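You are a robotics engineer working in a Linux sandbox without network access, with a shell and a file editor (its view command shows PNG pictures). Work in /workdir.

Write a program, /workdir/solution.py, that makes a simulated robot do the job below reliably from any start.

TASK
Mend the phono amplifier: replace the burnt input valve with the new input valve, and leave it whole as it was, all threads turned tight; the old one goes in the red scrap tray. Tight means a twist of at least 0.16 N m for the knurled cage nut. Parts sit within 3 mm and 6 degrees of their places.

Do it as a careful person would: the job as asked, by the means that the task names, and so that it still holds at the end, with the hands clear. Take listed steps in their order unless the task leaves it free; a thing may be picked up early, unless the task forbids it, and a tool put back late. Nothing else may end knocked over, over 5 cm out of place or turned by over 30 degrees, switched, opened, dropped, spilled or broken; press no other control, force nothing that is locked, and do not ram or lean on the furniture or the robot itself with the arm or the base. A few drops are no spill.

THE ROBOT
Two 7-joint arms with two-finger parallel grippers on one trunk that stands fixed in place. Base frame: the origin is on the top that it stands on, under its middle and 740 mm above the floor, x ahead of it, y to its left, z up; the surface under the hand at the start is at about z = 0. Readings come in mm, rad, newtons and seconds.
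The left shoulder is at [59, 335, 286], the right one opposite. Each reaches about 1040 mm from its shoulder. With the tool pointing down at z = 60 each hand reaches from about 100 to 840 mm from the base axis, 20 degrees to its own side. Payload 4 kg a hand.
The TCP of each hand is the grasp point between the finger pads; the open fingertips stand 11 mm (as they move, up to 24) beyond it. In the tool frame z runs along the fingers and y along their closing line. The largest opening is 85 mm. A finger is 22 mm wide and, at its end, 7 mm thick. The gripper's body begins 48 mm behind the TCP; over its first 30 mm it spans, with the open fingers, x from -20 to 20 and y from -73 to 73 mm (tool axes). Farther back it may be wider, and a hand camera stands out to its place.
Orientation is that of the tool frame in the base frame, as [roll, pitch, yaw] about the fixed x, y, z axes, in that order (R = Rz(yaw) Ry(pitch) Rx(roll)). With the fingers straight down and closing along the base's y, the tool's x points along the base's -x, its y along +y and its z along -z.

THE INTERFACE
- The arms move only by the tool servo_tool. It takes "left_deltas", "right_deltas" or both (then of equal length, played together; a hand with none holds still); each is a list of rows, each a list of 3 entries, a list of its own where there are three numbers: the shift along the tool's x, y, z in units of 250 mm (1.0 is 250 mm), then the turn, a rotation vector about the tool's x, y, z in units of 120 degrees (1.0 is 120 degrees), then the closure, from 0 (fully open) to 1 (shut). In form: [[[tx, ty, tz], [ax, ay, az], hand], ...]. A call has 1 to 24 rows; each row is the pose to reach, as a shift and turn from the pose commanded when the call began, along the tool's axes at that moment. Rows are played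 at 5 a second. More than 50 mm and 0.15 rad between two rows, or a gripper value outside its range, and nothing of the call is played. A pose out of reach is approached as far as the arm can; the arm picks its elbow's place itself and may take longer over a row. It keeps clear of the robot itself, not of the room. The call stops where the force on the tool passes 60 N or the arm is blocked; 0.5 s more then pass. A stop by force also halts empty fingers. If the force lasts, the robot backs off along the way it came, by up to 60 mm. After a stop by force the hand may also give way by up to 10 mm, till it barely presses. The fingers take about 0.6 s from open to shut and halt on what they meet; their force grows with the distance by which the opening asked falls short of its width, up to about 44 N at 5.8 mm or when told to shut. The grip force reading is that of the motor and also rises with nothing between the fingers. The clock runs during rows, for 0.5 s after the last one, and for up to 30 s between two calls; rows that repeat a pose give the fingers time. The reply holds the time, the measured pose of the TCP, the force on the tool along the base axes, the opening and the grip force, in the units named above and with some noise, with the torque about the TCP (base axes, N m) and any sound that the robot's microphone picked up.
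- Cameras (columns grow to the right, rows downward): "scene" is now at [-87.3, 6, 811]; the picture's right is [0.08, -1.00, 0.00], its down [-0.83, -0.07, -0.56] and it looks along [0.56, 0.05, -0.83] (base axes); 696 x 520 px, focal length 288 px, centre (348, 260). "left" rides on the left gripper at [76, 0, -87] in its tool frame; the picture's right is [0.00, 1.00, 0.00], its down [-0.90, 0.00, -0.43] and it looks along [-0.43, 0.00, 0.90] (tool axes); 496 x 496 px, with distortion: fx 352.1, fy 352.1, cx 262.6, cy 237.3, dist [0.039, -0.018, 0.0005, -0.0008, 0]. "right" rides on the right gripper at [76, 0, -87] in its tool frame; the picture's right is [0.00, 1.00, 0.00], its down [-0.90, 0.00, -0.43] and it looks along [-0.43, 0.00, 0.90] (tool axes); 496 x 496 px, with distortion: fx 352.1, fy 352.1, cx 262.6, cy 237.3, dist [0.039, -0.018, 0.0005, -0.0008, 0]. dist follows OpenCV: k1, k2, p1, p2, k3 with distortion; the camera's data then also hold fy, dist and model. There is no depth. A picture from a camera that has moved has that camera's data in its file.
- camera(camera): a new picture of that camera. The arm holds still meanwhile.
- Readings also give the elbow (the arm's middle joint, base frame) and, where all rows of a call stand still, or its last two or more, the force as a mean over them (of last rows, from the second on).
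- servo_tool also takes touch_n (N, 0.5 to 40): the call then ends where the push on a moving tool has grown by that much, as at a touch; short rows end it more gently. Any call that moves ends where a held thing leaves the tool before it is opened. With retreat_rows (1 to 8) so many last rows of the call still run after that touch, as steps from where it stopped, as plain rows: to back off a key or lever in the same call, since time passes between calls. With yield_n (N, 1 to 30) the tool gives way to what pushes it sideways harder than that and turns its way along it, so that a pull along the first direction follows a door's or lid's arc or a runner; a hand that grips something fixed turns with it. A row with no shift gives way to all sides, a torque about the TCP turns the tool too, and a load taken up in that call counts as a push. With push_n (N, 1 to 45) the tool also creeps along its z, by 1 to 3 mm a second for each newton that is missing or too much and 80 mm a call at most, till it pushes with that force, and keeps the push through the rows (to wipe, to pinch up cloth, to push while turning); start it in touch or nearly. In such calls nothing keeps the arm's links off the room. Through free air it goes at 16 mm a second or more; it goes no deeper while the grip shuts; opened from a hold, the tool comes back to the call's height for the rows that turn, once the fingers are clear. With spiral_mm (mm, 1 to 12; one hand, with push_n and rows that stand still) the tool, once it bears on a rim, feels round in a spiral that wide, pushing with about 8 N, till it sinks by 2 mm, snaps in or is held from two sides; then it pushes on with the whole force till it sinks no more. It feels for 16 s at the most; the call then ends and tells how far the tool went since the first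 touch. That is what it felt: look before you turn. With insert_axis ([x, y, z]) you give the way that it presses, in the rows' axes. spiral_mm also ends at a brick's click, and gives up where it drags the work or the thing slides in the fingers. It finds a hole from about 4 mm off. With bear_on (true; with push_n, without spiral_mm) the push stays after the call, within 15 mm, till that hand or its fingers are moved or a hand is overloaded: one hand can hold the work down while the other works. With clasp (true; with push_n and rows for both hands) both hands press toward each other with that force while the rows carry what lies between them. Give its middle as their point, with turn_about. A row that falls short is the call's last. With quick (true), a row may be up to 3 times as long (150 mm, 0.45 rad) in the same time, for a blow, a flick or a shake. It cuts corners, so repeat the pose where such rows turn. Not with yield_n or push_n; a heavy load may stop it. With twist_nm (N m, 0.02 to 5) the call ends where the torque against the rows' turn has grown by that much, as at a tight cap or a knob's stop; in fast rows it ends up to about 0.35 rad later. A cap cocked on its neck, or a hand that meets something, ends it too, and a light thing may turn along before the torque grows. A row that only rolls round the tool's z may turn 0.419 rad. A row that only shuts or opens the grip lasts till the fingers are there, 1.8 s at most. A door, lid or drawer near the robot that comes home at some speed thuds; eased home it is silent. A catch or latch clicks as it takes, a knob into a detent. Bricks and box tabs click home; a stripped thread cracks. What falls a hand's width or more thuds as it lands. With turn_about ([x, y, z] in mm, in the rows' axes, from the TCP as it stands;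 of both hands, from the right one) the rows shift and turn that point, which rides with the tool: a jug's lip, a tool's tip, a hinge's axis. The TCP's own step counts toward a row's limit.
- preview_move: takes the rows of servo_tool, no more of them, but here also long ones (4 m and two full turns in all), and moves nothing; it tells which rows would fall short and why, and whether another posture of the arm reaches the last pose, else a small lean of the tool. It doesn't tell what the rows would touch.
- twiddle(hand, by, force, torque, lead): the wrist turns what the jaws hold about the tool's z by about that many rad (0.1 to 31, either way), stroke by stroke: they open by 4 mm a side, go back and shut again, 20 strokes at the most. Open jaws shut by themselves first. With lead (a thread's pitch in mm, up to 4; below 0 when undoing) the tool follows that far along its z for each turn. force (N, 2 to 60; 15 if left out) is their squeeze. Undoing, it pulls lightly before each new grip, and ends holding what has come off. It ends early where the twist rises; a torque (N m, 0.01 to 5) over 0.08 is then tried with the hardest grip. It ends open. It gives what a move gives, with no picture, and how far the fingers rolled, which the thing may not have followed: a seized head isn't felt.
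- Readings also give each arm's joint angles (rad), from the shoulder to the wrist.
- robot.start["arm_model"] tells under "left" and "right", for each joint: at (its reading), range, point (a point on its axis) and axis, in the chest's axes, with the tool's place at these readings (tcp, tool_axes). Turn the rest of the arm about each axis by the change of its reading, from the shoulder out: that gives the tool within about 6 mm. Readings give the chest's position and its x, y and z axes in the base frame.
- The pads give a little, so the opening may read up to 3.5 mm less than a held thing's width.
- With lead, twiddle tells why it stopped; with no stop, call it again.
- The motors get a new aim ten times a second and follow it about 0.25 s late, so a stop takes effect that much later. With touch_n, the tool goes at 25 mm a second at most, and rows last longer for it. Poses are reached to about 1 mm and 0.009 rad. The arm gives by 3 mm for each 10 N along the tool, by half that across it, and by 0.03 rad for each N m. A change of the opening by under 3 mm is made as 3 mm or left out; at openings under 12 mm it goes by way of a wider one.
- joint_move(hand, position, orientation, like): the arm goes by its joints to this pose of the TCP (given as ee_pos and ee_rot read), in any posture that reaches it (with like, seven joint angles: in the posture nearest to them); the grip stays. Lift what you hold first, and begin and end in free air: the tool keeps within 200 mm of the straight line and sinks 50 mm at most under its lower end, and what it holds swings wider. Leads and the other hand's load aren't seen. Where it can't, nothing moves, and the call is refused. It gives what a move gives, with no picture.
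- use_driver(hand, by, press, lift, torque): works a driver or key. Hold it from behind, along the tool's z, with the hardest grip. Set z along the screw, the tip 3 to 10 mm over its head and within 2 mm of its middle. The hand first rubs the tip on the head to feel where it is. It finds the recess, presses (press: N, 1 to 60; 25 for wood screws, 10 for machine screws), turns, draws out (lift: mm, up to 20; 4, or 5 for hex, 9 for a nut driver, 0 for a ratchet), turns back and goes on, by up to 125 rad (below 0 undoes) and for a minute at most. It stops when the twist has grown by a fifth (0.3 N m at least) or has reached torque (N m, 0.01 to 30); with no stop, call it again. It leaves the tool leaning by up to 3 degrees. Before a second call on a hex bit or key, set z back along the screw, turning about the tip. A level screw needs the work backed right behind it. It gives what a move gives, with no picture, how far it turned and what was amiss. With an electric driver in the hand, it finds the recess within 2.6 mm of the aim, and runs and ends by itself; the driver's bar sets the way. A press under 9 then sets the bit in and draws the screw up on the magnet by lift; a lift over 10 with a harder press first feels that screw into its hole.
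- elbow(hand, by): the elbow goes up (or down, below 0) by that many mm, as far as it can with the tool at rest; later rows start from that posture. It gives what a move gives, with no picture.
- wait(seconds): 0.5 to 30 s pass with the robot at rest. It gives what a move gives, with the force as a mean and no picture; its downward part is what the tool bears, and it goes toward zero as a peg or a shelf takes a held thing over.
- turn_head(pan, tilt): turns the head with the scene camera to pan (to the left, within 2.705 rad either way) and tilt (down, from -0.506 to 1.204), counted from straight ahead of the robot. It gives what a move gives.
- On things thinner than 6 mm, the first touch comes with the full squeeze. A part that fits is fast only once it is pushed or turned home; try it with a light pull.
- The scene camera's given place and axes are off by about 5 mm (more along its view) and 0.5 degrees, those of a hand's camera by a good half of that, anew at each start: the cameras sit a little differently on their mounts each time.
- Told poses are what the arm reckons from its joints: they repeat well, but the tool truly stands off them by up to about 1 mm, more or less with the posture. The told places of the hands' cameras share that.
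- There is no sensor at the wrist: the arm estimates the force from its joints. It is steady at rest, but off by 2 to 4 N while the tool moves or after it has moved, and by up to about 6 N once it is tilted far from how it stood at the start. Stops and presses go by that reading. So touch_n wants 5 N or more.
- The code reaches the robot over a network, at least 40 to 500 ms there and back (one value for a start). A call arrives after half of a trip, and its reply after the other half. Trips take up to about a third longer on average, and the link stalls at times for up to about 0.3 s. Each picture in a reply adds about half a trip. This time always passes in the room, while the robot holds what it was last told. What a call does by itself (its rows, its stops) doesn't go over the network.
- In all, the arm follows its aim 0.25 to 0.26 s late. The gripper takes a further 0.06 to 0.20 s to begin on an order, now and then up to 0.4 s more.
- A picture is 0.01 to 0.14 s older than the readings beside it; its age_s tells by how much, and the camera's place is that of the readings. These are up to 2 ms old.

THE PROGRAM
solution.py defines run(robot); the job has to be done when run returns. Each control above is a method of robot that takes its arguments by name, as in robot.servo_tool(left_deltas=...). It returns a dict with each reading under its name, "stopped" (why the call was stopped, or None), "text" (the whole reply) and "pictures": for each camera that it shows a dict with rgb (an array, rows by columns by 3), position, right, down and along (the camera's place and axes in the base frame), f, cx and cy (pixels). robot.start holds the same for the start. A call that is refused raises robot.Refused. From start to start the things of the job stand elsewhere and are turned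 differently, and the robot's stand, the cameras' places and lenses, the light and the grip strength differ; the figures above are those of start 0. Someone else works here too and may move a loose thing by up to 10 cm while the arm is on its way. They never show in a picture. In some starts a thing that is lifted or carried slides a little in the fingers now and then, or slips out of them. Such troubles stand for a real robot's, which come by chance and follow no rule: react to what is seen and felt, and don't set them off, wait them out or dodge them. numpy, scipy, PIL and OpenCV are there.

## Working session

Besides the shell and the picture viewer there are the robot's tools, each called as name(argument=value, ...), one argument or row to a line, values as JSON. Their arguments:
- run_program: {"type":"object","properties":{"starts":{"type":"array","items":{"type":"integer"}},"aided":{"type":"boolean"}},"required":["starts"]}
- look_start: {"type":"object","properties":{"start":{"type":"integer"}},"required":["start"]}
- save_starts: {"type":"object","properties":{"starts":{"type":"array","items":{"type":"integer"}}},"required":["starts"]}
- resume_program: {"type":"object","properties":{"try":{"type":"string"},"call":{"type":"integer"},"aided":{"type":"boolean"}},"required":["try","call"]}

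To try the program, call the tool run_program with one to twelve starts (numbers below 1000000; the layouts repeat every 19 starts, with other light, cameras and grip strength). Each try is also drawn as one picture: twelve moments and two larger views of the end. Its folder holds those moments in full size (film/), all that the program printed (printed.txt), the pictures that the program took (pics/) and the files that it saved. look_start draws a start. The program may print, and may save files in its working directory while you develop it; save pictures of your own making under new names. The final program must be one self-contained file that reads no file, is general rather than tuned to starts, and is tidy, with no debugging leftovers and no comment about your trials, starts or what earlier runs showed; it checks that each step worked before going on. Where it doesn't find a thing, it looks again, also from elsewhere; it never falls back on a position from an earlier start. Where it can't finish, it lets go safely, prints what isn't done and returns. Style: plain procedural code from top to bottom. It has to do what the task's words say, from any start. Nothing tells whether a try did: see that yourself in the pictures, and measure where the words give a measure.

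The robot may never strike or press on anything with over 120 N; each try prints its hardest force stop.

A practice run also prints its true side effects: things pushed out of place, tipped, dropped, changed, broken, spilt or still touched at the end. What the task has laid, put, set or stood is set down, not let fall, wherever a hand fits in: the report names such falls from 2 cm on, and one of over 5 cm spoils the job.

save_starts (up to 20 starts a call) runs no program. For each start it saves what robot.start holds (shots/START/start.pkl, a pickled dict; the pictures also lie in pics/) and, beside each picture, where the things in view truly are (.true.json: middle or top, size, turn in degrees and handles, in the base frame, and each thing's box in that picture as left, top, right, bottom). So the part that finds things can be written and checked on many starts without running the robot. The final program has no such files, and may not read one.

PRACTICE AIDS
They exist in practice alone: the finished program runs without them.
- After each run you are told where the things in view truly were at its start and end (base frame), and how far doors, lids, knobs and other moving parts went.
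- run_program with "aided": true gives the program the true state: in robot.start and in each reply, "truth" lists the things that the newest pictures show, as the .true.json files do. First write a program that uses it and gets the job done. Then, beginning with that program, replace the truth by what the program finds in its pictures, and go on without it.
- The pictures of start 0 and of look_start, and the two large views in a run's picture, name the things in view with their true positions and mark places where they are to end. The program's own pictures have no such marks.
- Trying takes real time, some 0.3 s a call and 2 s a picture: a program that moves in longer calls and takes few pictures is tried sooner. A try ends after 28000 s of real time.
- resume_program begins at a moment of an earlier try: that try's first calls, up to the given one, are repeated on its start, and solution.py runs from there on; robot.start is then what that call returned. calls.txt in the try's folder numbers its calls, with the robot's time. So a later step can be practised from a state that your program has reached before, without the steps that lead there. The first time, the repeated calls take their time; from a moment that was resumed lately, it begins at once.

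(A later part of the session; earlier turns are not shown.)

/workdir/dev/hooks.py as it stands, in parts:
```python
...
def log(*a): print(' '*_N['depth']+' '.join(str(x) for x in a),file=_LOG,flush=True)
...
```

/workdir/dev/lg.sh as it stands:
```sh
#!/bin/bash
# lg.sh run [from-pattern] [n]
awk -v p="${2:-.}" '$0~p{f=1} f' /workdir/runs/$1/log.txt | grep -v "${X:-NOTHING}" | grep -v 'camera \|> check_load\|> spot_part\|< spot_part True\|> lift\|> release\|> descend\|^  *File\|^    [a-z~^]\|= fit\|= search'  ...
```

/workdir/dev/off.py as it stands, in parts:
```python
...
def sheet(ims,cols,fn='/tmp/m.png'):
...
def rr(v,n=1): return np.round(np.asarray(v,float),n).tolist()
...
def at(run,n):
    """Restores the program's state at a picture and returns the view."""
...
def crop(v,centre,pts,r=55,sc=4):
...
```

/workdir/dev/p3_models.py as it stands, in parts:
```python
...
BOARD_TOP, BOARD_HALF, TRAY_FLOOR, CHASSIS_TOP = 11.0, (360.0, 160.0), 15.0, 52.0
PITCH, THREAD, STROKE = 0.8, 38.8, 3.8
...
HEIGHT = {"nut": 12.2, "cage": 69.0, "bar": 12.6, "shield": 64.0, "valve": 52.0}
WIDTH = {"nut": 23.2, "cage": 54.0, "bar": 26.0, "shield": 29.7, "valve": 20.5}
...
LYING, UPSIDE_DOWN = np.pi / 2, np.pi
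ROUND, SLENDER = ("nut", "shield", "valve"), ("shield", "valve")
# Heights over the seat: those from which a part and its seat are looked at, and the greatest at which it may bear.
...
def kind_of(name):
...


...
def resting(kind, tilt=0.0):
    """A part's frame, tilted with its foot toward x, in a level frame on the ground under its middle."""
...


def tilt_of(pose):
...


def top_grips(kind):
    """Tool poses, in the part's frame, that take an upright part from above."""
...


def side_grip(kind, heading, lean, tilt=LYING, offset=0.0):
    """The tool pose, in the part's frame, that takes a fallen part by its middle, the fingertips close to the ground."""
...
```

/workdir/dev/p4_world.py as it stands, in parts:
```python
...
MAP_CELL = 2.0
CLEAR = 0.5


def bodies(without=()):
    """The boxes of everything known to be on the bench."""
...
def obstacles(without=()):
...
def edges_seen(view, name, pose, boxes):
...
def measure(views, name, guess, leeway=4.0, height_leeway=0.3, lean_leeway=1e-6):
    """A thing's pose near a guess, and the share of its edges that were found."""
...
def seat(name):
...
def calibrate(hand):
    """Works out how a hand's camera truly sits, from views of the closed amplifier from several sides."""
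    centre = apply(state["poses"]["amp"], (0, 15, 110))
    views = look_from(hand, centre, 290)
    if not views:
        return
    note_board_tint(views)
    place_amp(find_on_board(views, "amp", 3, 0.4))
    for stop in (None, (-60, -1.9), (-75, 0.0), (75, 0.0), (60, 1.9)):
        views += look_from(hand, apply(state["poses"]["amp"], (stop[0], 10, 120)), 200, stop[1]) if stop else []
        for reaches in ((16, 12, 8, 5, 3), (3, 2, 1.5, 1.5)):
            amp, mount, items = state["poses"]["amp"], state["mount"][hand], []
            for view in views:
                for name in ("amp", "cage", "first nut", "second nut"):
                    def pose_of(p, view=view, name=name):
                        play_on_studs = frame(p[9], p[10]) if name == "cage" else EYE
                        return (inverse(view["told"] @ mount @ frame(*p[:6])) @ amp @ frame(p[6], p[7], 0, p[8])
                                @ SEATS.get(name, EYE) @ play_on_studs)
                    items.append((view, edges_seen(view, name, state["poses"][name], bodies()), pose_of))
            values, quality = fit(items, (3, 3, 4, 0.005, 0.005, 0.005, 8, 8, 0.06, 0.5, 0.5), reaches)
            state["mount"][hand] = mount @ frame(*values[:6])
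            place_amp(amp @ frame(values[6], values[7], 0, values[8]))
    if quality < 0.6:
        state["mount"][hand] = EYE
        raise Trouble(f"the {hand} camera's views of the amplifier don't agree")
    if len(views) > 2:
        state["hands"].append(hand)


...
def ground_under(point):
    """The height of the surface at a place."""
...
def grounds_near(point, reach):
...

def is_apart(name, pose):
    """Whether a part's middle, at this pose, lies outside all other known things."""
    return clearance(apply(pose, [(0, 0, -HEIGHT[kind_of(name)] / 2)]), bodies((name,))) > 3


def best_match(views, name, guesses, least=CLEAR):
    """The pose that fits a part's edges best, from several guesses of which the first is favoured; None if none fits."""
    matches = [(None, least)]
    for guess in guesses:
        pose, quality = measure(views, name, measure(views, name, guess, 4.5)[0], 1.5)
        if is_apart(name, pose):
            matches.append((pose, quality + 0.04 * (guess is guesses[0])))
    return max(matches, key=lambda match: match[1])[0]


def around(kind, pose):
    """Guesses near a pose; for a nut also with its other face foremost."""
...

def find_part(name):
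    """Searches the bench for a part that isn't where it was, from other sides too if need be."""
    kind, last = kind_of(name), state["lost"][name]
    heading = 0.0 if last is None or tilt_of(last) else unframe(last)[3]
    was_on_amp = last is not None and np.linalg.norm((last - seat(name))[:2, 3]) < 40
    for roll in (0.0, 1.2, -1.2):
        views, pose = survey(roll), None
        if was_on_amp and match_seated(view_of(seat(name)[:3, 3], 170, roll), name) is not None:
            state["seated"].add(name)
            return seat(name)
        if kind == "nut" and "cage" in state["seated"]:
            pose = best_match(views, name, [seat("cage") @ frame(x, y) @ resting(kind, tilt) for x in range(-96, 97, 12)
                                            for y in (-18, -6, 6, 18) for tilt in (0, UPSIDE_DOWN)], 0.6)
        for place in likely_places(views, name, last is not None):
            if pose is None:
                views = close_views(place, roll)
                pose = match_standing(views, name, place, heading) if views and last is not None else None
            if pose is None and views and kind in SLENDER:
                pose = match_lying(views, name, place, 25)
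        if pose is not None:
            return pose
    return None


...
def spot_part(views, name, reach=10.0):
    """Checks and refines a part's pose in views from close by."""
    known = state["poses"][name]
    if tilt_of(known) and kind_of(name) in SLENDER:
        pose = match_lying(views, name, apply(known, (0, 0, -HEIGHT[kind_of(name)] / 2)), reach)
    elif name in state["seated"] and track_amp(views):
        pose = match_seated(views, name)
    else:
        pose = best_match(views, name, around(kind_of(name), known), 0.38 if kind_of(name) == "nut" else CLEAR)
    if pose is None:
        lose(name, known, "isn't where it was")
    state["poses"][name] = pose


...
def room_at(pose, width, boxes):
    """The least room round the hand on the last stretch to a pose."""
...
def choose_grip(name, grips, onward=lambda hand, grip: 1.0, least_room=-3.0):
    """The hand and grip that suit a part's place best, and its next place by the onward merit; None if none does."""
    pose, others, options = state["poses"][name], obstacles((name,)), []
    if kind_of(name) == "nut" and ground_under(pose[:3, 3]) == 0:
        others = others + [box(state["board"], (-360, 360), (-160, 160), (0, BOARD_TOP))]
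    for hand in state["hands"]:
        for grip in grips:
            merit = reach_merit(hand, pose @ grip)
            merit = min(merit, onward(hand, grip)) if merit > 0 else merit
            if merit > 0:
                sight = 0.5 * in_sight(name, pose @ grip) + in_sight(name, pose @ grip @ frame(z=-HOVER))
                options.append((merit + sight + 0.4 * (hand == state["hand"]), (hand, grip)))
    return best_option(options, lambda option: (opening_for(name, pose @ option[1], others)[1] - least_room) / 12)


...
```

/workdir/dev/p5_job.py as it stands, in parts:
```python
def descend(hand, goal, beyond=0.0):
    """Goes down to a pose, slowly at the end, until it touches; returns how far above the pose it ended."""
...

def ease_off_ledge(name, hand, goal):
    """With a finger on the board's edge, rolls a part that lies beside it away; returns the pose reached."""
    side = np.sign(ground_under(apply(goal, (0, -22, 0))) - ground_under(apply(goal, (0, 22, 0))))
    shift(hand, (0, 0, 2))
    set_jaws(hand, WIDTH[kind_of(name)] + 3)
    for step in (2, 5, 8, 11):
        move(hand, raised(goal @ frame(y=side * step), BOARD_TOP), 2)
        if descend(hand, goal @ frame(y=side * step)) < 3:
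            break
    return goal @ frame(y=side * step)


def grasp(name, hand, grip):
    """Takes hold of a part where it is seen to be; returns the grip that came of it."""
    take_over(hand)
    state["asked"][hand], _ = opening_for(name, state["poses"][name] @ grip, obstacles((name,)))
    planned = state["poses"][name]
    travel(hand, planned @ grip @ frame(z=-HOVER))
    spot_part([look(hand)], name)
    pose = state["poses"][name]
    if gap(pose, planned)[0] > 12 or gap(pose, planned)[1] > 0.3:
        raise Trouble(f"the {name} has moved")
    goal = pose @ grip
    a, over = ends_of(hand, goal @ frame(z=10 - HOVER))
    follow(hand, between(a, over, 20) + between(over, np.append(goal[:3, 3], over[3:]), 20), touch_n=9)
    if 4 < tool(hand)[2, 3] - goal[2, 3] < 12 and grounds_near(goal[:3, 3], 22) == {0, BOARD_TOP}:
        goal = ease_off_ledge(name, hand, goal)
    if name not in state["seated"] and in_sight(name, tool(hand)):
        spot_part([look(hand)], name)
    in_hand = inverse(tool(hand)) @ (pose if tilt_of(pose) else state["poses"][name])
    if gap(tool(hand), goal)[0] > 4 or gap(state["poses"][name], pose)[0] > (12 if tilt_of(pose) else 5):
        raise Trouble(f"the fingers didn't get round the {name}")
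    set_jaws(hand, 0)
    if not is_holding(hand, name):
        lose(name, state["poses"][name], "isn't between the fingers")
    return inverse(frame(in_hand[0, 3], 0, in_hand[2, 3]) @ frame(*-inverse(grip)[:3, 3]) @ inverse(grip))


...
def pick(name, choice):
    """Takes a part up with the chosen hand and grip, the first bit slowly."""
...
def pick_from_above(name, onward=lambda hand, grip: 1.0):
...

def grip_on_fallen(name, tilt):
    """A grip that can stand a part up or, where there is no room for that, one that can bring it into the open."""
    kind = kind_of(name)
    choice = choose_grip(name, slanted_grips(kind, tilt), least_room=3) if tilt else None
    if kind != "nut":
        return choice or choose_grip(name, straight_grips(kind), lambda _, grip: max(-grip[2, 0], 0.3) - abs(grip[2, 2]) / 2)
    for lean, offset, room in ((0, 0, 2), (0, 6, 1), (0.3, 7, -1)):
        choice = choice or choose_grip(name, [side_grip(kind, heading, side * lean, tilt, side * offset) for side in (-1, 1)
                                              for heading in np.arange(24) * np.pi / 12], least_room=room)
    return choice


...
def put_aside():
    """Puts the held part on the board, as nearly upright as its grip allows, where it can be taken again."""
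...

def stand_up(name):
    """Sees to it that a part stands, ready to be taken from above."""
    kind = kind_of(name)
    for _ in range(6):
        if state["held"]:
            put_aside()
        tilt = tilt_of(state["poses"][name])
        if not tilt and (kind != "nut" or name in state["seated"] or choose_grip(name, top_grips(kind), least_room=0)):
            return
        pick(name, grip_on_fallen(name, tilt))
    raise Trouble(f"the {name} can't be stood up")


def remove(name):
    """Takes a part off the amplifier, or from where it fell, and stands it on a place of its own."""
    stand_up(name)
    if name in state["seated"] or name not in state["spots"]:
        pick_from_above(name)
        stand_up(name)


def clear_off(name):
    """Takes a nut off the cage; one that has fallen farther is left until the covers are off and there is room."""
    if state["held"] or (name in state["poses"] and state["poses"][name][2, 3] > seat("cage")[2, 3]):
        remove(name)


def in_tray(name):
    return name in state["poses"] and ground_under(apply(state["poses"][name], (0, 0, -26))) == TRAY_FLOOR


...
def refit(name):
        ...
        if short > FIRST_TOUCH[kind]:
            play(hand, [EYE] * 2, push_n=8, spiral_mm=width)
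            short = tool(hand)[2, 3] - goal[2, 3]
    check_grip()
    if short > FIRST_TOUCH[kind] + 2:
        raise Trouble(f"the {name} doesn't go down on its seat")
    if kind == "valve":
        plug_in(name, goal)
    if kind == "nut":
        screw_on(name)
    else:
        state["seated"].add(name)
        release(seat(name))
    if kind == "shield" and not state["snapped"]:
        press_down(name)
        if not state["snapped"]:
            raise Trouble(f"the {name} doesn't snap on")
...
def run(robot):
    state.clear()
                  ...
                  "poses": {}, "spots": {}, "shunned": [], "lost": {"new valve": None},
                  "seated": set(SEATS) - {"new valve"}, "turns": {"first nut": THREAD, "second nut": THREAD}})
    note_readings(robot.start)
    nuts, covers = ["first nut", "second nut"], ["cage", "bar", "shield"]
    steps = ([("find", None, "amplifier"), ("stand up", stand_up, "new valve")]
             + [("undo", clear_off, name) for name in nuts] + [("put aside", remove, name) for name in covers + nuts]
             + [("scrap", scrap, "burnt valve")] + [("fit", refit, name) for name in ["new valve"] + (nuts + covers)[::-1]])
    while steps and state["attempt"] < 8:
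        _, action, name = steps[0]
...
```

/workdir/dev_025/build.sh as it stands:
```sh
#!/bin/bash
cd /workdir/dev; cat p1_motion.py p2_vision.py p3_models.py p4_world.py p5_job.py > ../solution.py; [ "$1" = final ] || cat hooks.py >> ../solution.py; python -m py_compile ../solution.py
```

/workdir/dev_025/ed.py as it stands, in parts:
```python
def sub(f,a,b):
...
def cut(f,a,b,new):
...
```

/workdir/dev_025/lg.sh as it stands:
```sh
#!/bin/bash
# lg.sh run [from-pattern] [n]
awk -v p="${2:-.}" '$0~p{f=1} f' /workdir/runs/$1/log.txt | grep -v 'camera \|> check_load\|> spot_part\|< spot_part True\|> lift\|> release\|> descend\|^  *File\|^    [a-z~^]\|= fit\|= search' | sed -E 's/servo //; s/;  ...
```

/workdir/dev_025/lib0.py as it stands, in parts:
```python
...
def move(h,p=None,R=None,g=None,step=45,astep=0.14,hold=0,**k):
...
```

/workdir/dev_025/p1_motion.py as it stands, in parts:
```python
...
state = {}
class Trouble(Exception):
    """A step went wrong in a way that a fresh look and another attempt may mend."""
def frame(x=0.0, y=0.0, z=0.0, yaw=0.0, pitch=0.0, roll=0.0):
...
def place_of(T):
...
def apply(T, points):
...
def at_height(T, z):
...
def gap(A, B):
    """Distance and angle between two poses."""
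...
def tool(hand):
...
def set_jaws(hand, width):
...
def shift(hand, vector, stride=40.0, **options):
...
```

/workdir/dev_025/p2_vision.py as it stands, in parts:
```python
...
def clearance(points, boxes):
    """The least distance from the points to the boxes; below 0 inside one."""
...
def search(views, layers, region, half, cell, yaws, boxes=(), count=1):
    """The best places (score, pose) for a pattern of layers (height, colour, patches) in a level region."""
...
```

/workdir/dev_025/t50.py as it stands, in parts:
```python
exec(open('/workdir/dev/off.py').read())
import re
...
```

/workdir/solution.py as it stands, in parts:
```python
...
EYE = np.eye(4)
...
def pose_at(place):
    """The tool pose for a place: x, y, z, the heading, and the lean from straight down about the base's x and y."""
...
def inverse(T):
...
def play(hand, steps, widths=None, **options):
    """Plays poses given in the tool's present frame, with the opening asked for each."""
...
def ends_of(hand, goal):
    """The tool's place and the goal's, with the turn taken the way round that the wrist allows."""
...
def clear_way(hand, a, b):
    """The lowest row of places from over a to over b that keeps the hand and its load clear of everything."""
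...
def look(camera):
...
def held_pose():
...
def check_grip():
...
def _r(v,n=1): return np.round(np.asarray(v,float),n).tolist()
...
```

```bash
cd /workdir/dev; W=210 ./lg.sh 028_start66 "> plug_in" 42; echo; grep -n -B12 "Trouble the new valve isn't" ../runs/028_start64/log.txt | cut -c1-170
```

```text
 > plug_in new valve [571.4,-54.5,104.4][72.8,-0.1,-0.2]^
  #331 t713 l 12 {'touch_n': 20.0} [571.5,-53.7,107.4][72.8,-0.2,-0.3] F [-1.8,2.7,14.6] Tz 0.03 w 20.4 g 49.8 q [0,0,1.2] el35 
  #332 t715 l 4  [572.5,-54.1,114.4][72.8,-0.1,-0.4] F [0.2,-0.8,-0.5] Tz -0.03 w 20.4 g 49.7 q [0,0,1.2] el35 
   #333 t717 l 8 {'touch_n': 6} [571.4,-54,110.4][72.7,0.1,-0.1] F [1.3,-3,-1.2] Tz -0.02 w 20.4 g 49.9 q [0,0,1.2] el35 ["stop 7 touch"]
  < descend 5.95
  #334 t720 l 12 {'touch_n': 20.0} [571.3,-54,107.2][72.7,0,0] F [-2.7,0,14] Tz 0.01 w 20.4 g 49.7 q [0,0,1.2] el35 
  #335 t722 l 4  [570.9,-53.4,113.1][72.7,-0.1,0.3] F [-1.4,-2.2,-3.6] Tz -0.04 w 20.4 g 49.1 q [0,0,1.2] el35 
   #336 t724 l 8 {'touch_n': 6} [571.2,-55.1,111.5][72.7,-0.4,0] F [-0.1,-0.3,-1.3] Tz 0.0 w 20.4 g 49.5 q [0,0,1.2] el35 ["stop 6 touch"]
  < descend 7.06
  #337 t727 l 13 {'touch_n': 20.0} [571.3,-55.1,107.3][72.8,-0.3,0] F [-4.7,4.4,14.4] Tz 0.05 w 20.4 g 49.3 q [0,0,1.2] el35 
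  #338 t729 l 4  [571,-56,112.2][72.7,0,-0.1] F [0,0.4,-1.3] Tz -0.01 w 20.4 g 49.2 q [0,0,1.2] el35 
   #339 t731 l 7 {'touch_n': 6} [571.5,-54.5,110.3][73.2,0,-0.1] F [-0.8,-0.5,-0.7] Tz 0.0 w 20.4 g 50.6 q [0,0,1.2] el35 ["stop 7 touch"]
  < descend 5.85
  #340 t734 l 12 {'touch_n': 20.0} [571.6,-54.7,106.6][73.1,-0.2,-0.2] F [-6.5,3,13.5] Tz -0.01 w 20.4 g 50.0 q [0,0,1.2] el35 
  #341 t736 l 4  [572.7,-54.4,112.2][73.1,-0.1,-0.4] F [-0.1,0,-3] Tz 0.02 w 20.4 g 50.5 q [0,0,1.2] el35 
   #342 t738 l 7 {'touch_n': 6} [570.8,-54.5,109.9][72.7,-0.2,-0.6] F [2.4,0,-0.1] Tz 0.02 w 20.4 g 49.5 q [0,0,1.2] el35 ["stop 7 touch"]
  < descend 5.46
  #343 t740 l 12 {'touch_n': 20.0} [571.1,-54.8,106.8][72.7,-0.2,-0.4] F [-2.3,3.3,14.3] Tz 0.0 w 20.4 g 50.1 q [0,0,1.2] el35 
  !! Trouble the new valve doesn't snap in
> recover new valve
 #344 t742 l 6  [569.8,-54.5,136.1][72.7,-0.1,-0.1] F [-1.5,-0.8,-2.6] Tz -0.04 w 20.4 g 49.1 q [0,0,1.2] el37 
   in hand [-0.5,-0.1,3.2][0,-1.4,0.2] q0.63 n37
 > survey
  #346 t745 l 5  [569.8,-55,298][72.7,-0.1,-0.1] F [-0.7,-0.3,-0.7] Tz -0.05 w 20.4 g 50.3 q [0,0,1.2] el38 
  #347 t748 joint l 0  [539,-109.9,297.9][105,8.3,-4.4] F [1.7,0.7,-1] Tz -0.03 w 20.4 g 49.8 q [0,0,0.6] el47 
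  #348 t750 joint l 0  [513.3,-154.9,298.7][132.6,17.2,0.2] F [0.5,-1.4,-2.4] Tz 0.0 w 20.4 g 50.1 q [0,0,0] el52 
  #349 t751 l 1  [513,-156.3,298.5][133.1,17.2,0.1] F [1.2,-0.6,-2.6] Tz -0.05 w 20.4 g 50.0 q [0,0,0] el52 
  #351 t753 joint l 0  [546.6,-23.7,305.8][143.5,5.7,-0.1] F [0.6,-0.6,-1.7] Tz 0.03 w 20.4 g 50.1 q [0,0,0] el52 
  #352 t754 l 1  [547.7,-23.8,304.4][144,5.7,-0.1] F [0.6,-0.1,-0.7] Tz 0.03 w 20.4 g 49.7 q [0,0,0] el52 
  #354 t755 joint l 0  [558.5,55,304.6][151.4,3,0.3] F [0.7,-2.5,-1] Tz 0.01 w 20.4 g 50.2 q [0,0,0] el55 
  #355 t756 joint l 0  [568.8,135.5,304.5][158.5,0.1,0.2] F [1.2,-2.2,-0.8] Tz -0.03 w 20.4 g 50.1 q [0,0,0] el57 
  #356 t757 l 1  [570.1,134.1,303.5][158.5,-0.1,-0.1] F [0.6,-2,-1] Tz -0.01 w 20.4 g 49.5 q [0,0,0] el56 
  #358 t758 joint l 0  [567.5,239,304][169.6,0.1,0.1] F [0.4,-0.8,-0.8] Tz -0.05 w 20.4 g 49.3 q [0,0,0] el61 
  #359 t759 joint l 0  [566.1,318.4,304.5][178.1,0,0] F [-1,-2.1,-0.7] Tz 0.04 w 20.4 g 49.8 q [0,0,0] el62 
  #360 t760 l 1  [566.1,318.6,303.4][178.1,0,-0.1] F [-1,-1.4,-0.5] Tz 0.06 w 20.4 g 49.8 q [0,0,0] el62 
  = measure amp ([586.4,-7.3,0.3][72.7,0,0],0.89)  
  = measure tray ([499.4,318,0][91.5,0,0],0.85)  
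  = measure board ([521.2,58.7,-0.6][91.6,0,0],0.39)  
  = measure board ([521.4,59,-1.5][91.7,0,0],0.52)  
> refit new valve
 #362 t763 joint l 0  [567.6,192.8,302.8][143,0.3,0.7] F [0.1,0.2,-1.3] Tz 0.0 w 20.4 g 49.7 q [0,0,0.4] el59 
 #363 t766 joint l 0  [569.3,69.7,303][107.8,0.7,0.5] F [1.3,-0.3,-0.3] Tz -0.06 w 20.4 g 49.8 q [0,0,0.8] el52 

115-   #87 t157 servo l 1  [502.2, 6.1, 92.1][-118.2, -0.0, 0.1] F [-0.1, -1.5, -0.1] Tz -0.07 w 36.4 g 0.1 q [0.0, -0.0, -1.7] el46 
116-   #88 camera left
117-   > spot_part (view) new valve
118-    = search ((0.84,[500.7, 3.9, 0.0][65.0, -0.0, 0.0]))  
119-    = search ((0.84,[500.9, 4.3, 0.0][63.5, -0.0, 0.0]))  
120-    = match_lying new valve [490.0, -17.7, 21.3][63.5, -90.0, 0.0]  
121-   #89 t160 servo l 4 {'touch_n': 9} [502.1, 4.8, 36.7][-116.8, -0.0, 0.1] F [-1.0, -0.3, 0.0] Tz 0.13 w 36.4 g 0.0 q [0.0, -0.0, -1.7] el41 
122-   #90 camera left
123-   > spot_part (view) new valve
124-    = search ((0.08,[469.6, 26.6, 0.0][-175.0, -0.0, 0.0]))  
125-    = search ((0.08,[469.6, 26.6, 0.0][-176.5, -0.0, 0.0]))  
126-    = match_lying new valve None  
127:    !! Trouble the new valve isn't where it was
```

```bash
cd /workdir/dev; cat ed.py; cat > /tmp/e.py <<'E'
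from ed import *
import re
def rep(f,a,b):
    s=open(f).read(); assert s.count(a)==1,(f,s.count(a),a[:60]); open(f,'w').write(s.replace(a,b))
def fn(f,name,new):
    s=open(f).read(); m=re.search(r'^def %s\(.*?(?=^def |\Z)'%name,s,re.S|re.M); assert m,name
    open(f,'w').write(s[:m.start()]+(new.strip('\n')+'\n\n\n' if new else '')+s[m.end():])
J,W='p5_job.py','p4_world.py'
fn(J,'ease_off_ledge','''
def ease_aside(name, hand, goal):
    """With a finger on something next to a low part, nudges the part away from that; returns the pose reached."""
    others, width = obstacles((name,)), WIDTH[kind_of(name)] + 3
    lead = room_at(goal @ frame(y=9), width, others) - room_at(goal @ frame(y=-9), width, others)
    if abs(lead) < 2:
        return goal
    shift(hand, (0, 0, 2))
    set_jaws(hand, width)
    for step in np.sign(lead) * np.array([2, 5, 8, 11]):
        move(hand, at_height(goal @ frame(y=step), tool(hand)[2, 3] + 2), 2)
        if descend(hand, goal @ frame(y=step)) < 3:
            break
    return goal @ frame(y=step)
''')
rep(J,'''    if 4 < tool(hand)[2, 3] - goal[2, 3] < 12 and grounds_near(goal[:3, 3], 22) == {0, BOARD_TOP}:
        goal = ease_off_ledge(name, hand, goal)
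''','''    low = name not in state["seated"] and (tilt_of(pose) or kind_of(name) == "nut")
    if low and 4 < tool(hand)[2, 3] - goal[2, 3] < 28:
        goal = ease_aside(name, hand, goal)
''')
rep(J,'''        raise Trouble(f"the fingers didn't get round the {name}")
''','''        state["shunned"].append(goal)
        raise Trouble(f"the fingers didn't get round the {name}")
''')
rep(W,'''                options.append((merit + sight + 0.4 * (hand == state["hand"]), (hand, grip)))
''','''                misses = sum(np.all(np.less(gap(pose @ grip, other), (12, 0.2))) for other in state["shunned"])
                options.append((merit + sight - misses + 0.4 * (hand == state["hand"]), (hand, grip)))
''')
rep(J,'''def grip_on_fallen(name, tilt):''','''def grip_on_fallen(name):''')
rep(J,'''    kind = kind_of(name)
    choice = choose_grip(name, slanted_grips''','''    kind, tilt = kind_of(name), tilt_of(state["poses"][name])
    choice = choose_grip(name, slanted_grips''')
fn(J,'stand_up','''
def is_ready(name):
    """Whether a part stands so that it can be taken from above."""
    if tilt_of(state["poses"][name]):
        return False
    return kind_of(name) != "nut" or name in state["seated"] or bool(choose_grip(name, top_grips("nut"), least_room=0))


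def stand_up(name):
    """Sees to it that a part stands ready, turning it over on the board as often as that takes."""
    for _ in range(6):
        if state["held"]:
            put_aside()
        if is_ready(name):
            return
        pick(name, grip_on_fallen(name))
    raise Trouble(f"the {name} can't be stood up")
''')
fn(J,'remove','''
def remove(name):
    """Takes a part off the amplifier, or from where it fell, and puts it on a place of its own."""
    if not state["held"] and (name in state["seated"] or name not in state["spots"]):
        if is_ready(name):
            pick_from_above(name)
        else:
            pick(name, grip_on_fallen(name))
    if state["held"]:
        put_aside()
''')
fn(J,'clear_off','''
def clear_off(name):
    """Takes a nut off the amplifier; one that has fallen on the chassis waits until the cage is out of the way."""
    lowest = seat("cage")[2, 3] if "cage" in state["seated"] else CHASSIS_TOP
    if state["held"] or (name in state["poses"] and middle_of(name, state["poses"][name])[2] > lowest):
        remove(name)
''')
rep(J,'''[("put aside", remove, name) for name in covers + nuts]
''','''[("put aside", remove, name) for name in covers]
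             + [("clear away", clear_off, name) for name in nuts]
''')
fn(W,'is_apart','''
def middle_of(name, pose):
    return apply(pose, (0, 0, -HEIGHT[kind_of(name)] / 2))


def is_apart(name, pose):
    """Whether a part's middle, at this pose, lies outside all other known things."""
    return clearance(middle_of(name, pose)[None], bodies((name,))) > 3
''')
rep(W,"apply(known, (0, 0, -HEIGHT[kind_of(name)] / 2)), reach)","middle_of(name, known), reach)")
rep(J,'''ground_under(apply(state["poses"][name], (0, 0, -26)))''','''ground_under(middle_of(name, state["poses"][name]))''')
rep(W,'''def best_match(views, name, guesses, least=CLEAR):''','''def best_match(views, name, guesses, least=None):''')
rep(W,'''    matches = [(None, least)]
''','''    matches = [(None, least or (FAINT if kind_of(name) == "nut" else CLEAR))]
''')
rep(W,'''around(kind_of(name), known), 0.38 if kind_of(name) == "nut" else CLEAR)''','''around(kind_of(name), known))''')
rep(W,'''CLEAR = 0.5
''','''# The share of its edges that shows a part to be there; a nut's bright sides mirror the ground and show fewer.
CLEAR, FAINT = 0.5, 0.38
''')
rep(W,'''        if kind == "nut" and "cage" in state["seated"]:
            pose = best_match(views, name, [seat("cage") @ frame(x, y) @ resting(kind, tilt) for x in range(-96, 97, 12)
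                                            for y in (-18, -6, 6, 18) for tilt in (0, UPSIDE_DOWN)], 0.6)
''','''        if kind == "nut":
            pose = best_match(views, name, [top @ resting(kind, tilt) for top in perches() for tilt in (0, UPSIDE_DOWN)], 0.6)
''')
rep(W,'''def find_part(name):''','''def perches():
    """Level frames all over the tops of the two cans and of the cage."""
    steps = range(-16, 17, 8)
    tops = [state["poses"]["amp"] @ frame(can + x, 76 + y, 92.6) for can in (-70, 70) for x in steps for y in steps]
    return tops + [state["poses"]["cage"] @ frame(x, y) for x in range(-96, 97, 8) for y in range(-24, 25, 8)
                   if "cage" in state["poses"]]


def find_part(name):''')
E
PYTHONPATH=. python /tmp/e.py; sed -i 's/ease_off_ledge/ease_aside/' hooks.py; cat > /tmp/t82.py <<'E'
exec(open('/workdir/dev/off.py').read())
import time
def cams(run,a,b): return [int(f[-8:-4]) for f in sorted(glob.glob(f'/workdir/runs/{run}/st*.pkl')) if a<=int(f[-8:-4])<=b]
for run,ns,name in (('027_start42',(118,122,126,130),'first nut'),('027_start55',(643,647,651,655),'second nut'),('027_start38',None,'first nut'),('027_start47',None,'second nut'),('027_start48',None,'first nut')):
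    if ns is None:
        L=open(f'/workdir/runs/{run}/log.txt').read().split('\n')
        k=[i for i,l in enumerate(L) if '@@ drop' in l and ('99]' in l.replace('.0','') or run!='027_start47')][0]
        ns=[int(l.split()[0][1:]) for l in L[k:] if 'camera' in l and 'scene' not in l][:4]
    vs=[at(run,n) for n in ns]; t=time.time()
    p=best_match(vs,name,[top@resting('nut',tilt) for top in perches() for tilt in (0,UPSIDE_DOWN)],0.6)
    print(run,None if p is None else (rr(middle_of(name,p)),tilt_of(p),measure(vs,name,p,1.5)[1]),round(time.time()-t,1))
v=at('028_start65',87); name='new valve'; goal=state['poses'][name]@side_grip('valve',np.pi,0)
for g in (state['poses'][name]@side_grip('valve',np.pi,0),state['poses'][name]@side_grip('valve',0,0)):
    print([round(room_at(g@frame(y=y),23.5,obstacles((name,))),1) for y in (-9,0,9)])
E
python /tmp/t82.py
```

```text
def sub(f,a,b):
    s=open(f).read(); assert s.count(a)==1,(f,a,s.count(a)); open(f,'w').write(s.replace(a,b))
def cut(f,a,b,new):
    s=open(f).read(); assert s.count(a)==1,(f,a,s.count(a)); i=s.index(a); j=s.index(b,i) if b else len(s); open(f,'w').write(s[:i]+new+s[j:])
027_start42 ([533.2, -82.2, 134.5], 3.141592653589793, 0.9625197111057365) 12.7
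027_start55 None 13.2
027_start38 None 13.7
027_start47 ([527.2, 89.9, 98.8], 0.0, 0.9391868504869325) 13.1
027_start48 None 13.8
[-1.8, 1.2, 9.9]
[9.9, 1.2, -1.8]
```

```bash
cd /workdir/dev; cat > /tmp/t83.py <<'E'
exec(open('/workdir/dev/off.py').read())
run,name='027_start48','first nut'
L=open(f'/workdir/runs/{run}/log.txt').read().split('\n')
k=[i for i,l in enumerate(L) if '@@ drop' in l][0]
ns=[int(l.split()[0][1:]) for l in L[k:] if 'camera' in l and 'scene' not in l][:5]
vs=[at(run,n) for n in ns]
c=[t for t in vs[-1]['truth'] if 'nut' in t['name']][0]; print(c)
best=[]
for tilt in (0.6,0.7,0.8,0.9):
  for dz in (-3.5,-2,-0.5):
    G=[seat(name)@frame(yaw=turn)@frame(-8,0,dz,pitch=-tilt)@frame(z=6.1) for turn in np.arange(16)*np.pi/8]
    p=best_match(vs[:4],name,G,0.3)
    if p is not None:
        q=measure(vs[:4],name,p,1.5)[1]; best.append((q,p)); print(tilt,dz,rr(middle_of(name,p)),round(q,2),round(measure(vs[4:],name,p,1.5)[1],2))
p=max(best,key=lambda b:b[0])[1]
ims=[crop(v,middle_of(name,p),apply(p,edges_seen(v,name,p,[])[:,:3]),40,4) for v in vs]
sheet([i for i in ims if i.size],5)
state['poses'][name]=p; state['robot']=None
g=grip_on_fallen(name); print(g and (g[0],rr(place_of(p@g[1]),2)))
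E
python /tmp/t83.py
```

```text
{'name': 'knurled cage nut', 'centre': [518.0, -33.0, 138.0], 'size': [24.0, 24.0, 12.0], 'yaw': -105.0, 'tilt': 48, 'foot_top_z': [123.0, 154.0]}
0.6 -3.5 [519.3, -32.0, 137.3] 0.58 0.57
0.6 -2 [519.4, -32.0, 138.0] 0.57 0.57
0.6 -0.5 [519.6, -31.9, 139.2] 0.5 0.56
0.7 -3.5 [519.0, -32.3, 137.5] 0.66 0.59
0.7 -2 [519.1, -32.3, 138.1] 0.65 0.59
0.7 -0.5 [519.3, -32.3, 139.0] 0.65 0.57
0.8 -3.5 [518.8, -32.6, 137.7] 0.85 0.88
0.8 -2 [518.8, -32.6, 138.3] 0.85 0.87
0.8 -0.5 [518.8, -32.5, 138.9] 0.82 0.84
0.9 -3.5 [518.5, -32.8, 137.9] 0.86 0.87
0.9 -2 [518.5, -32.8, 138.6] 0.86 0.89
0.9 -0.5 [518.6, -32.9, 139.1] 0.87 0.9
('left', [517.94, -33.49, 157.48, 0.76, -0.09, 0.09])
```

View /tmp/m.png

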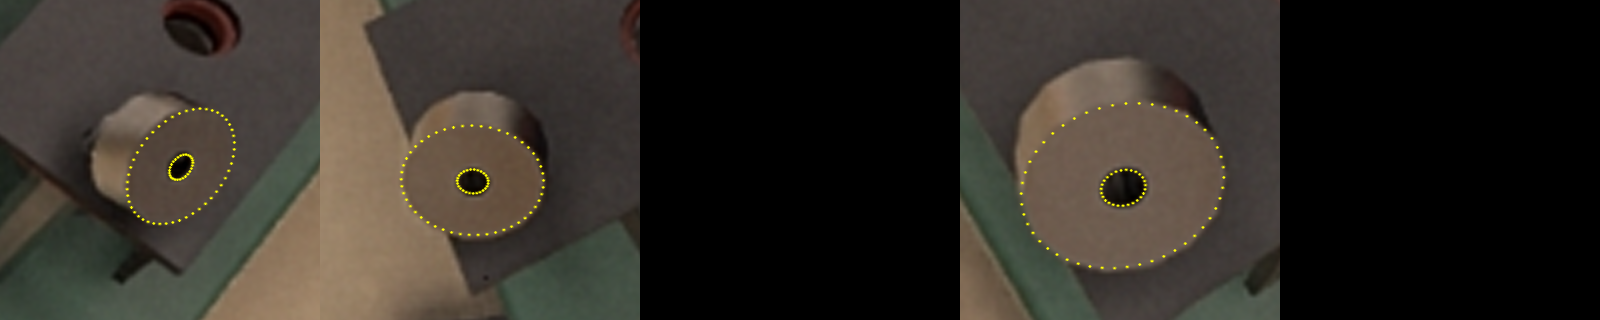

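```bash
cd /workdir/dev; cat >> ed.py <<'E'
import re
def fn(f,name,new):
    s=open(f).read(); m=re.search(r'^def %s\(.*?(?=^def |\Z)'%name,s,re.S|re.M); assert m,name
    open(f,'w').write(s[:m.start()]+(new.strip('\n')+'\n\n\n' if new else '')+s[m.end():])
M,V,D,W,J='p1_motion.py','p2_vision.py','p3_models.py','p4_world.py','p5_job.py'
E
cat > /tmp/e.py <<'E'
from ed import *
fn(W,'perches','''
def perches():
    """Poses in which a nut may come to rest up high: on a can, on the cage, or leaning on a stud."""
    steps = range(-16, 17, 8)
    tops = [state["poses"]["amp"] @ frame(can + x, 76 + y, 92.6) for can in (-70, 70) for x in steps for y in steps]
    if "cage" in state["poses"]:
        tops += [state["poses"]["cage"] @ frame(x, y) for x in range(-96, 97, 8) for y in range(-24, 25, 8)]
    leaning = [seat(nut) @ frame(yaw=turn) @ frame(-8, 0, -2.5, pitch=-0.85) @ frame(z=HEIGHT["nut"] / 2)
               for nut in NUTS for turn in np.arange(16) * np.pi / 8]
    return [top @ resting("nut", tilt) for top in tops for tilt in (0, UPSIDE_DOWN)] + leaning
''')
sub(W,'''[top @ resting(kind, tilt) for top in perches() for tilt in (0, UPSIDE_DOWN)], 0.6)''','''perches(), 0.6)''')
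sub(D,'''ROUND, SLENDER =''','''NUTS, COVERS = ["first nut", "second nut"], ["cage", "bar", "shield"]
ROUND, SLENDER =''')
cut(J,'''    nuts, covers = [''','''    while steps and''','''    steps = [("find", None, "amplifier"), ("stand up", stand_up, "new valve")]
    steps += [("undo", clear_off, name) for name in NUTS] + [("put aside", remove, name) for name in COVERS]
    steps += [("clear away", clear_off, name) for name in NUTS] + [("scrap", scrap, "burnt valve")]
    steps += [("fit", refit, name) for name in ["new valve"] + (NUTS + COVERS)[::-1]]
''')
sub(J,'''{"first nut": THREAD, "second nut": THREAD}''','''{nut: THREAD for nut in NUTS}''')
sub(W,'''("amp", "cage", "first nut", "second nut")''','''["amp", "cage"] + NUTS''')
E
PYTHONPATH=. python /tmp/e.py; tail -32 p5_job.py; cat xb.sh build.sh; cat res.py | head -30
```

```text
def run(robot):
    state.clear()
    state.update({"robot": robot, "reading": {}, "tool": {}, "asked": {hand: FULL_WIDTH for hand in HANDS},
                  "mount": {camera: EYE for camera in HANDS + ("scene",)}, "board tint": {}, "skins": {},
                  "hands": [], "hand": "left", "held": None, "snapped": False, "attempt": 0,
                  "surroundings": [box(EYE, (-900, 1200), (-900, 900), (0, 300))],
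                  "poses": {}, "spots": {}, "shunned": [], "lost": {"new valve": None},
                  "seated": set(SEATS) - {"new valve"}, "turns": {nut: THREAD for nut in NUTS}})
    note_readings(robot.start)
    steps = [("find", None, "amplifier"), ("stand up", stand_up, "new valve")]
    steps += [("undo", clear_off, name) for name in NUTS] + [("put aside", remove, name) for name in COVERS]
    steps += [("clear away", clear_off, name) for name in NUTS] + [("scrap", scrap, "burnt valve")]
    steps += [("fit", refit, name) for name in ["new valve"] + (NUTS + COVERS)[::-1]]
    while steps and state["attempt"] < 8:
        _, action, name = steps[0]
        try:
            if action is None:
                get_bearings()
            else:
                if state["attempt"]:
                    recover(name)
                if not locate(name) and action is not clear_off:
                    raise Trouble(f"the {name} isn't to be seen")
                action(name)
            steps, state["attempt"] = steps[1:], 0
        except (Trouble, robot.Refused) as trouble:
            print(f"Trying again: {trouble}")
            state["attempt"] += 1
    let_go()
    print("Not done: " + ", ".join(f"{verb} the {name}" for verb, _, name in steps) if steps else "The job is done.")
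#!/bin/bash
cd /workdir/dev; cat p1_motion.py p2_vision.py p3_models.py p4_world.py p5_job.py res.py $1 hooks.py > ../solution.py
#!/bin/bash
cd /workdir/dev; cat p1_motion.py p2_vision.py p3_models.py p4_world.py p5_job.py > ../solution.py; [ "$1" = final ] || cat hooks.py >> ../solution.py; python -m py_compile ../solution.py
def restore(robot, run, n, start):
    import pickle
    d=pickle.load(open(f'/workdir/runs/{run}/st{n:04d}.pkl','rb')); state.clear(); state.update(d)
    s=pickle.load(open(f'/workdir/shots/{start%19}/start.pkl','rb'))
    if 'arm_model' not in robot.start: robot.start['arm_model']=s['arm_model']
    state.setdefault('snapped',False); state.setdefault('attempt',0)
    state.update({'robot':robot,'reading':{},'skins':{}}); note_readings(robot.start); call('wait',seconds=0.5)
    state.setdefault('bare',np.ones((161,361),bool))
```

```bash
cd /workdir/dev; cat > /tmp/f2.py <<'E'
_travel0, _run0 = travel, run
FI={}
def truth_of(name):
    look('scene'); key={'nut':'nut','cage':'valve cage','bar':'bar','shield':'shield'}.get(kind_of(name),name.split()[0]+' input')
    return [(_r(t['centre'],0),_r(apply(inverse(state['poses']['amp']),t['centre'])[:2],0),t.get('tilt'),t.get('yaw')) for t in state['reading'].get('truth',[]) if key in t['name'] and 'centre' in t and not(key!='nut' and 'nut' in t['name'])]
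def travel(hand, goal):
    held=state['held']
    if held and hand==state['hand'] and held is not FI.get('last'):
        FI['last']=held; name=held['name']; FI['n'][name]=FI['n'].get(name,0)+1
        if (name,FI['n'][name]) in FI['plan']:
            rng=FI['rng']; a,b=ends_of(hand,goal); way=clear_way(hand,a,b); f=float(np.clip(rng.uniform(-0.15,1.1),0,1))
            _travel0(hand,pose_at(way[int(f*(len(way)-1))]))
            D=frame(*rng.normal(0,4,2),0); w=WIDTH[kind_of(name)]+7
            z=held_pose()[2,3]-HEIGHT[kind_of(name)]
            play(hand,[EYE,D,D,D],[state['asked'][hand],w,w,w]); set_jaws(hand,0)
            log('@@ drop',name,FI['n'][name],'f%.2f z%.0f t%.0f'%(f,z,state['reading']['clock']),truth_of(name))
            check_grip()
    return _travel0(hand,goal)
def run(robot):
    rng=np.random.default_rng(int(abs(robot.start['left_ee_pos'][0]*10)+abs(robot.start['right_ee_pos'][1]*10))+SEED)
    names=list(rng.choice(POOL,NDROP,replace=False))
    FI.update(rng=rng,n={},plan=[(str(n),1 if n=='burnt valve' else int(rng.integers(1,3))) for n in names])
    log('@@ plan',FI['plan']); _run0(robot)
SEED,NDROP,POOL=1,3,['cage','bar','shield','new valve','burnt valve','first nut']
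E
./xb.sh /tmp/f2.py; python -m py_compile ../solution.py
```

```text
(no output)
```

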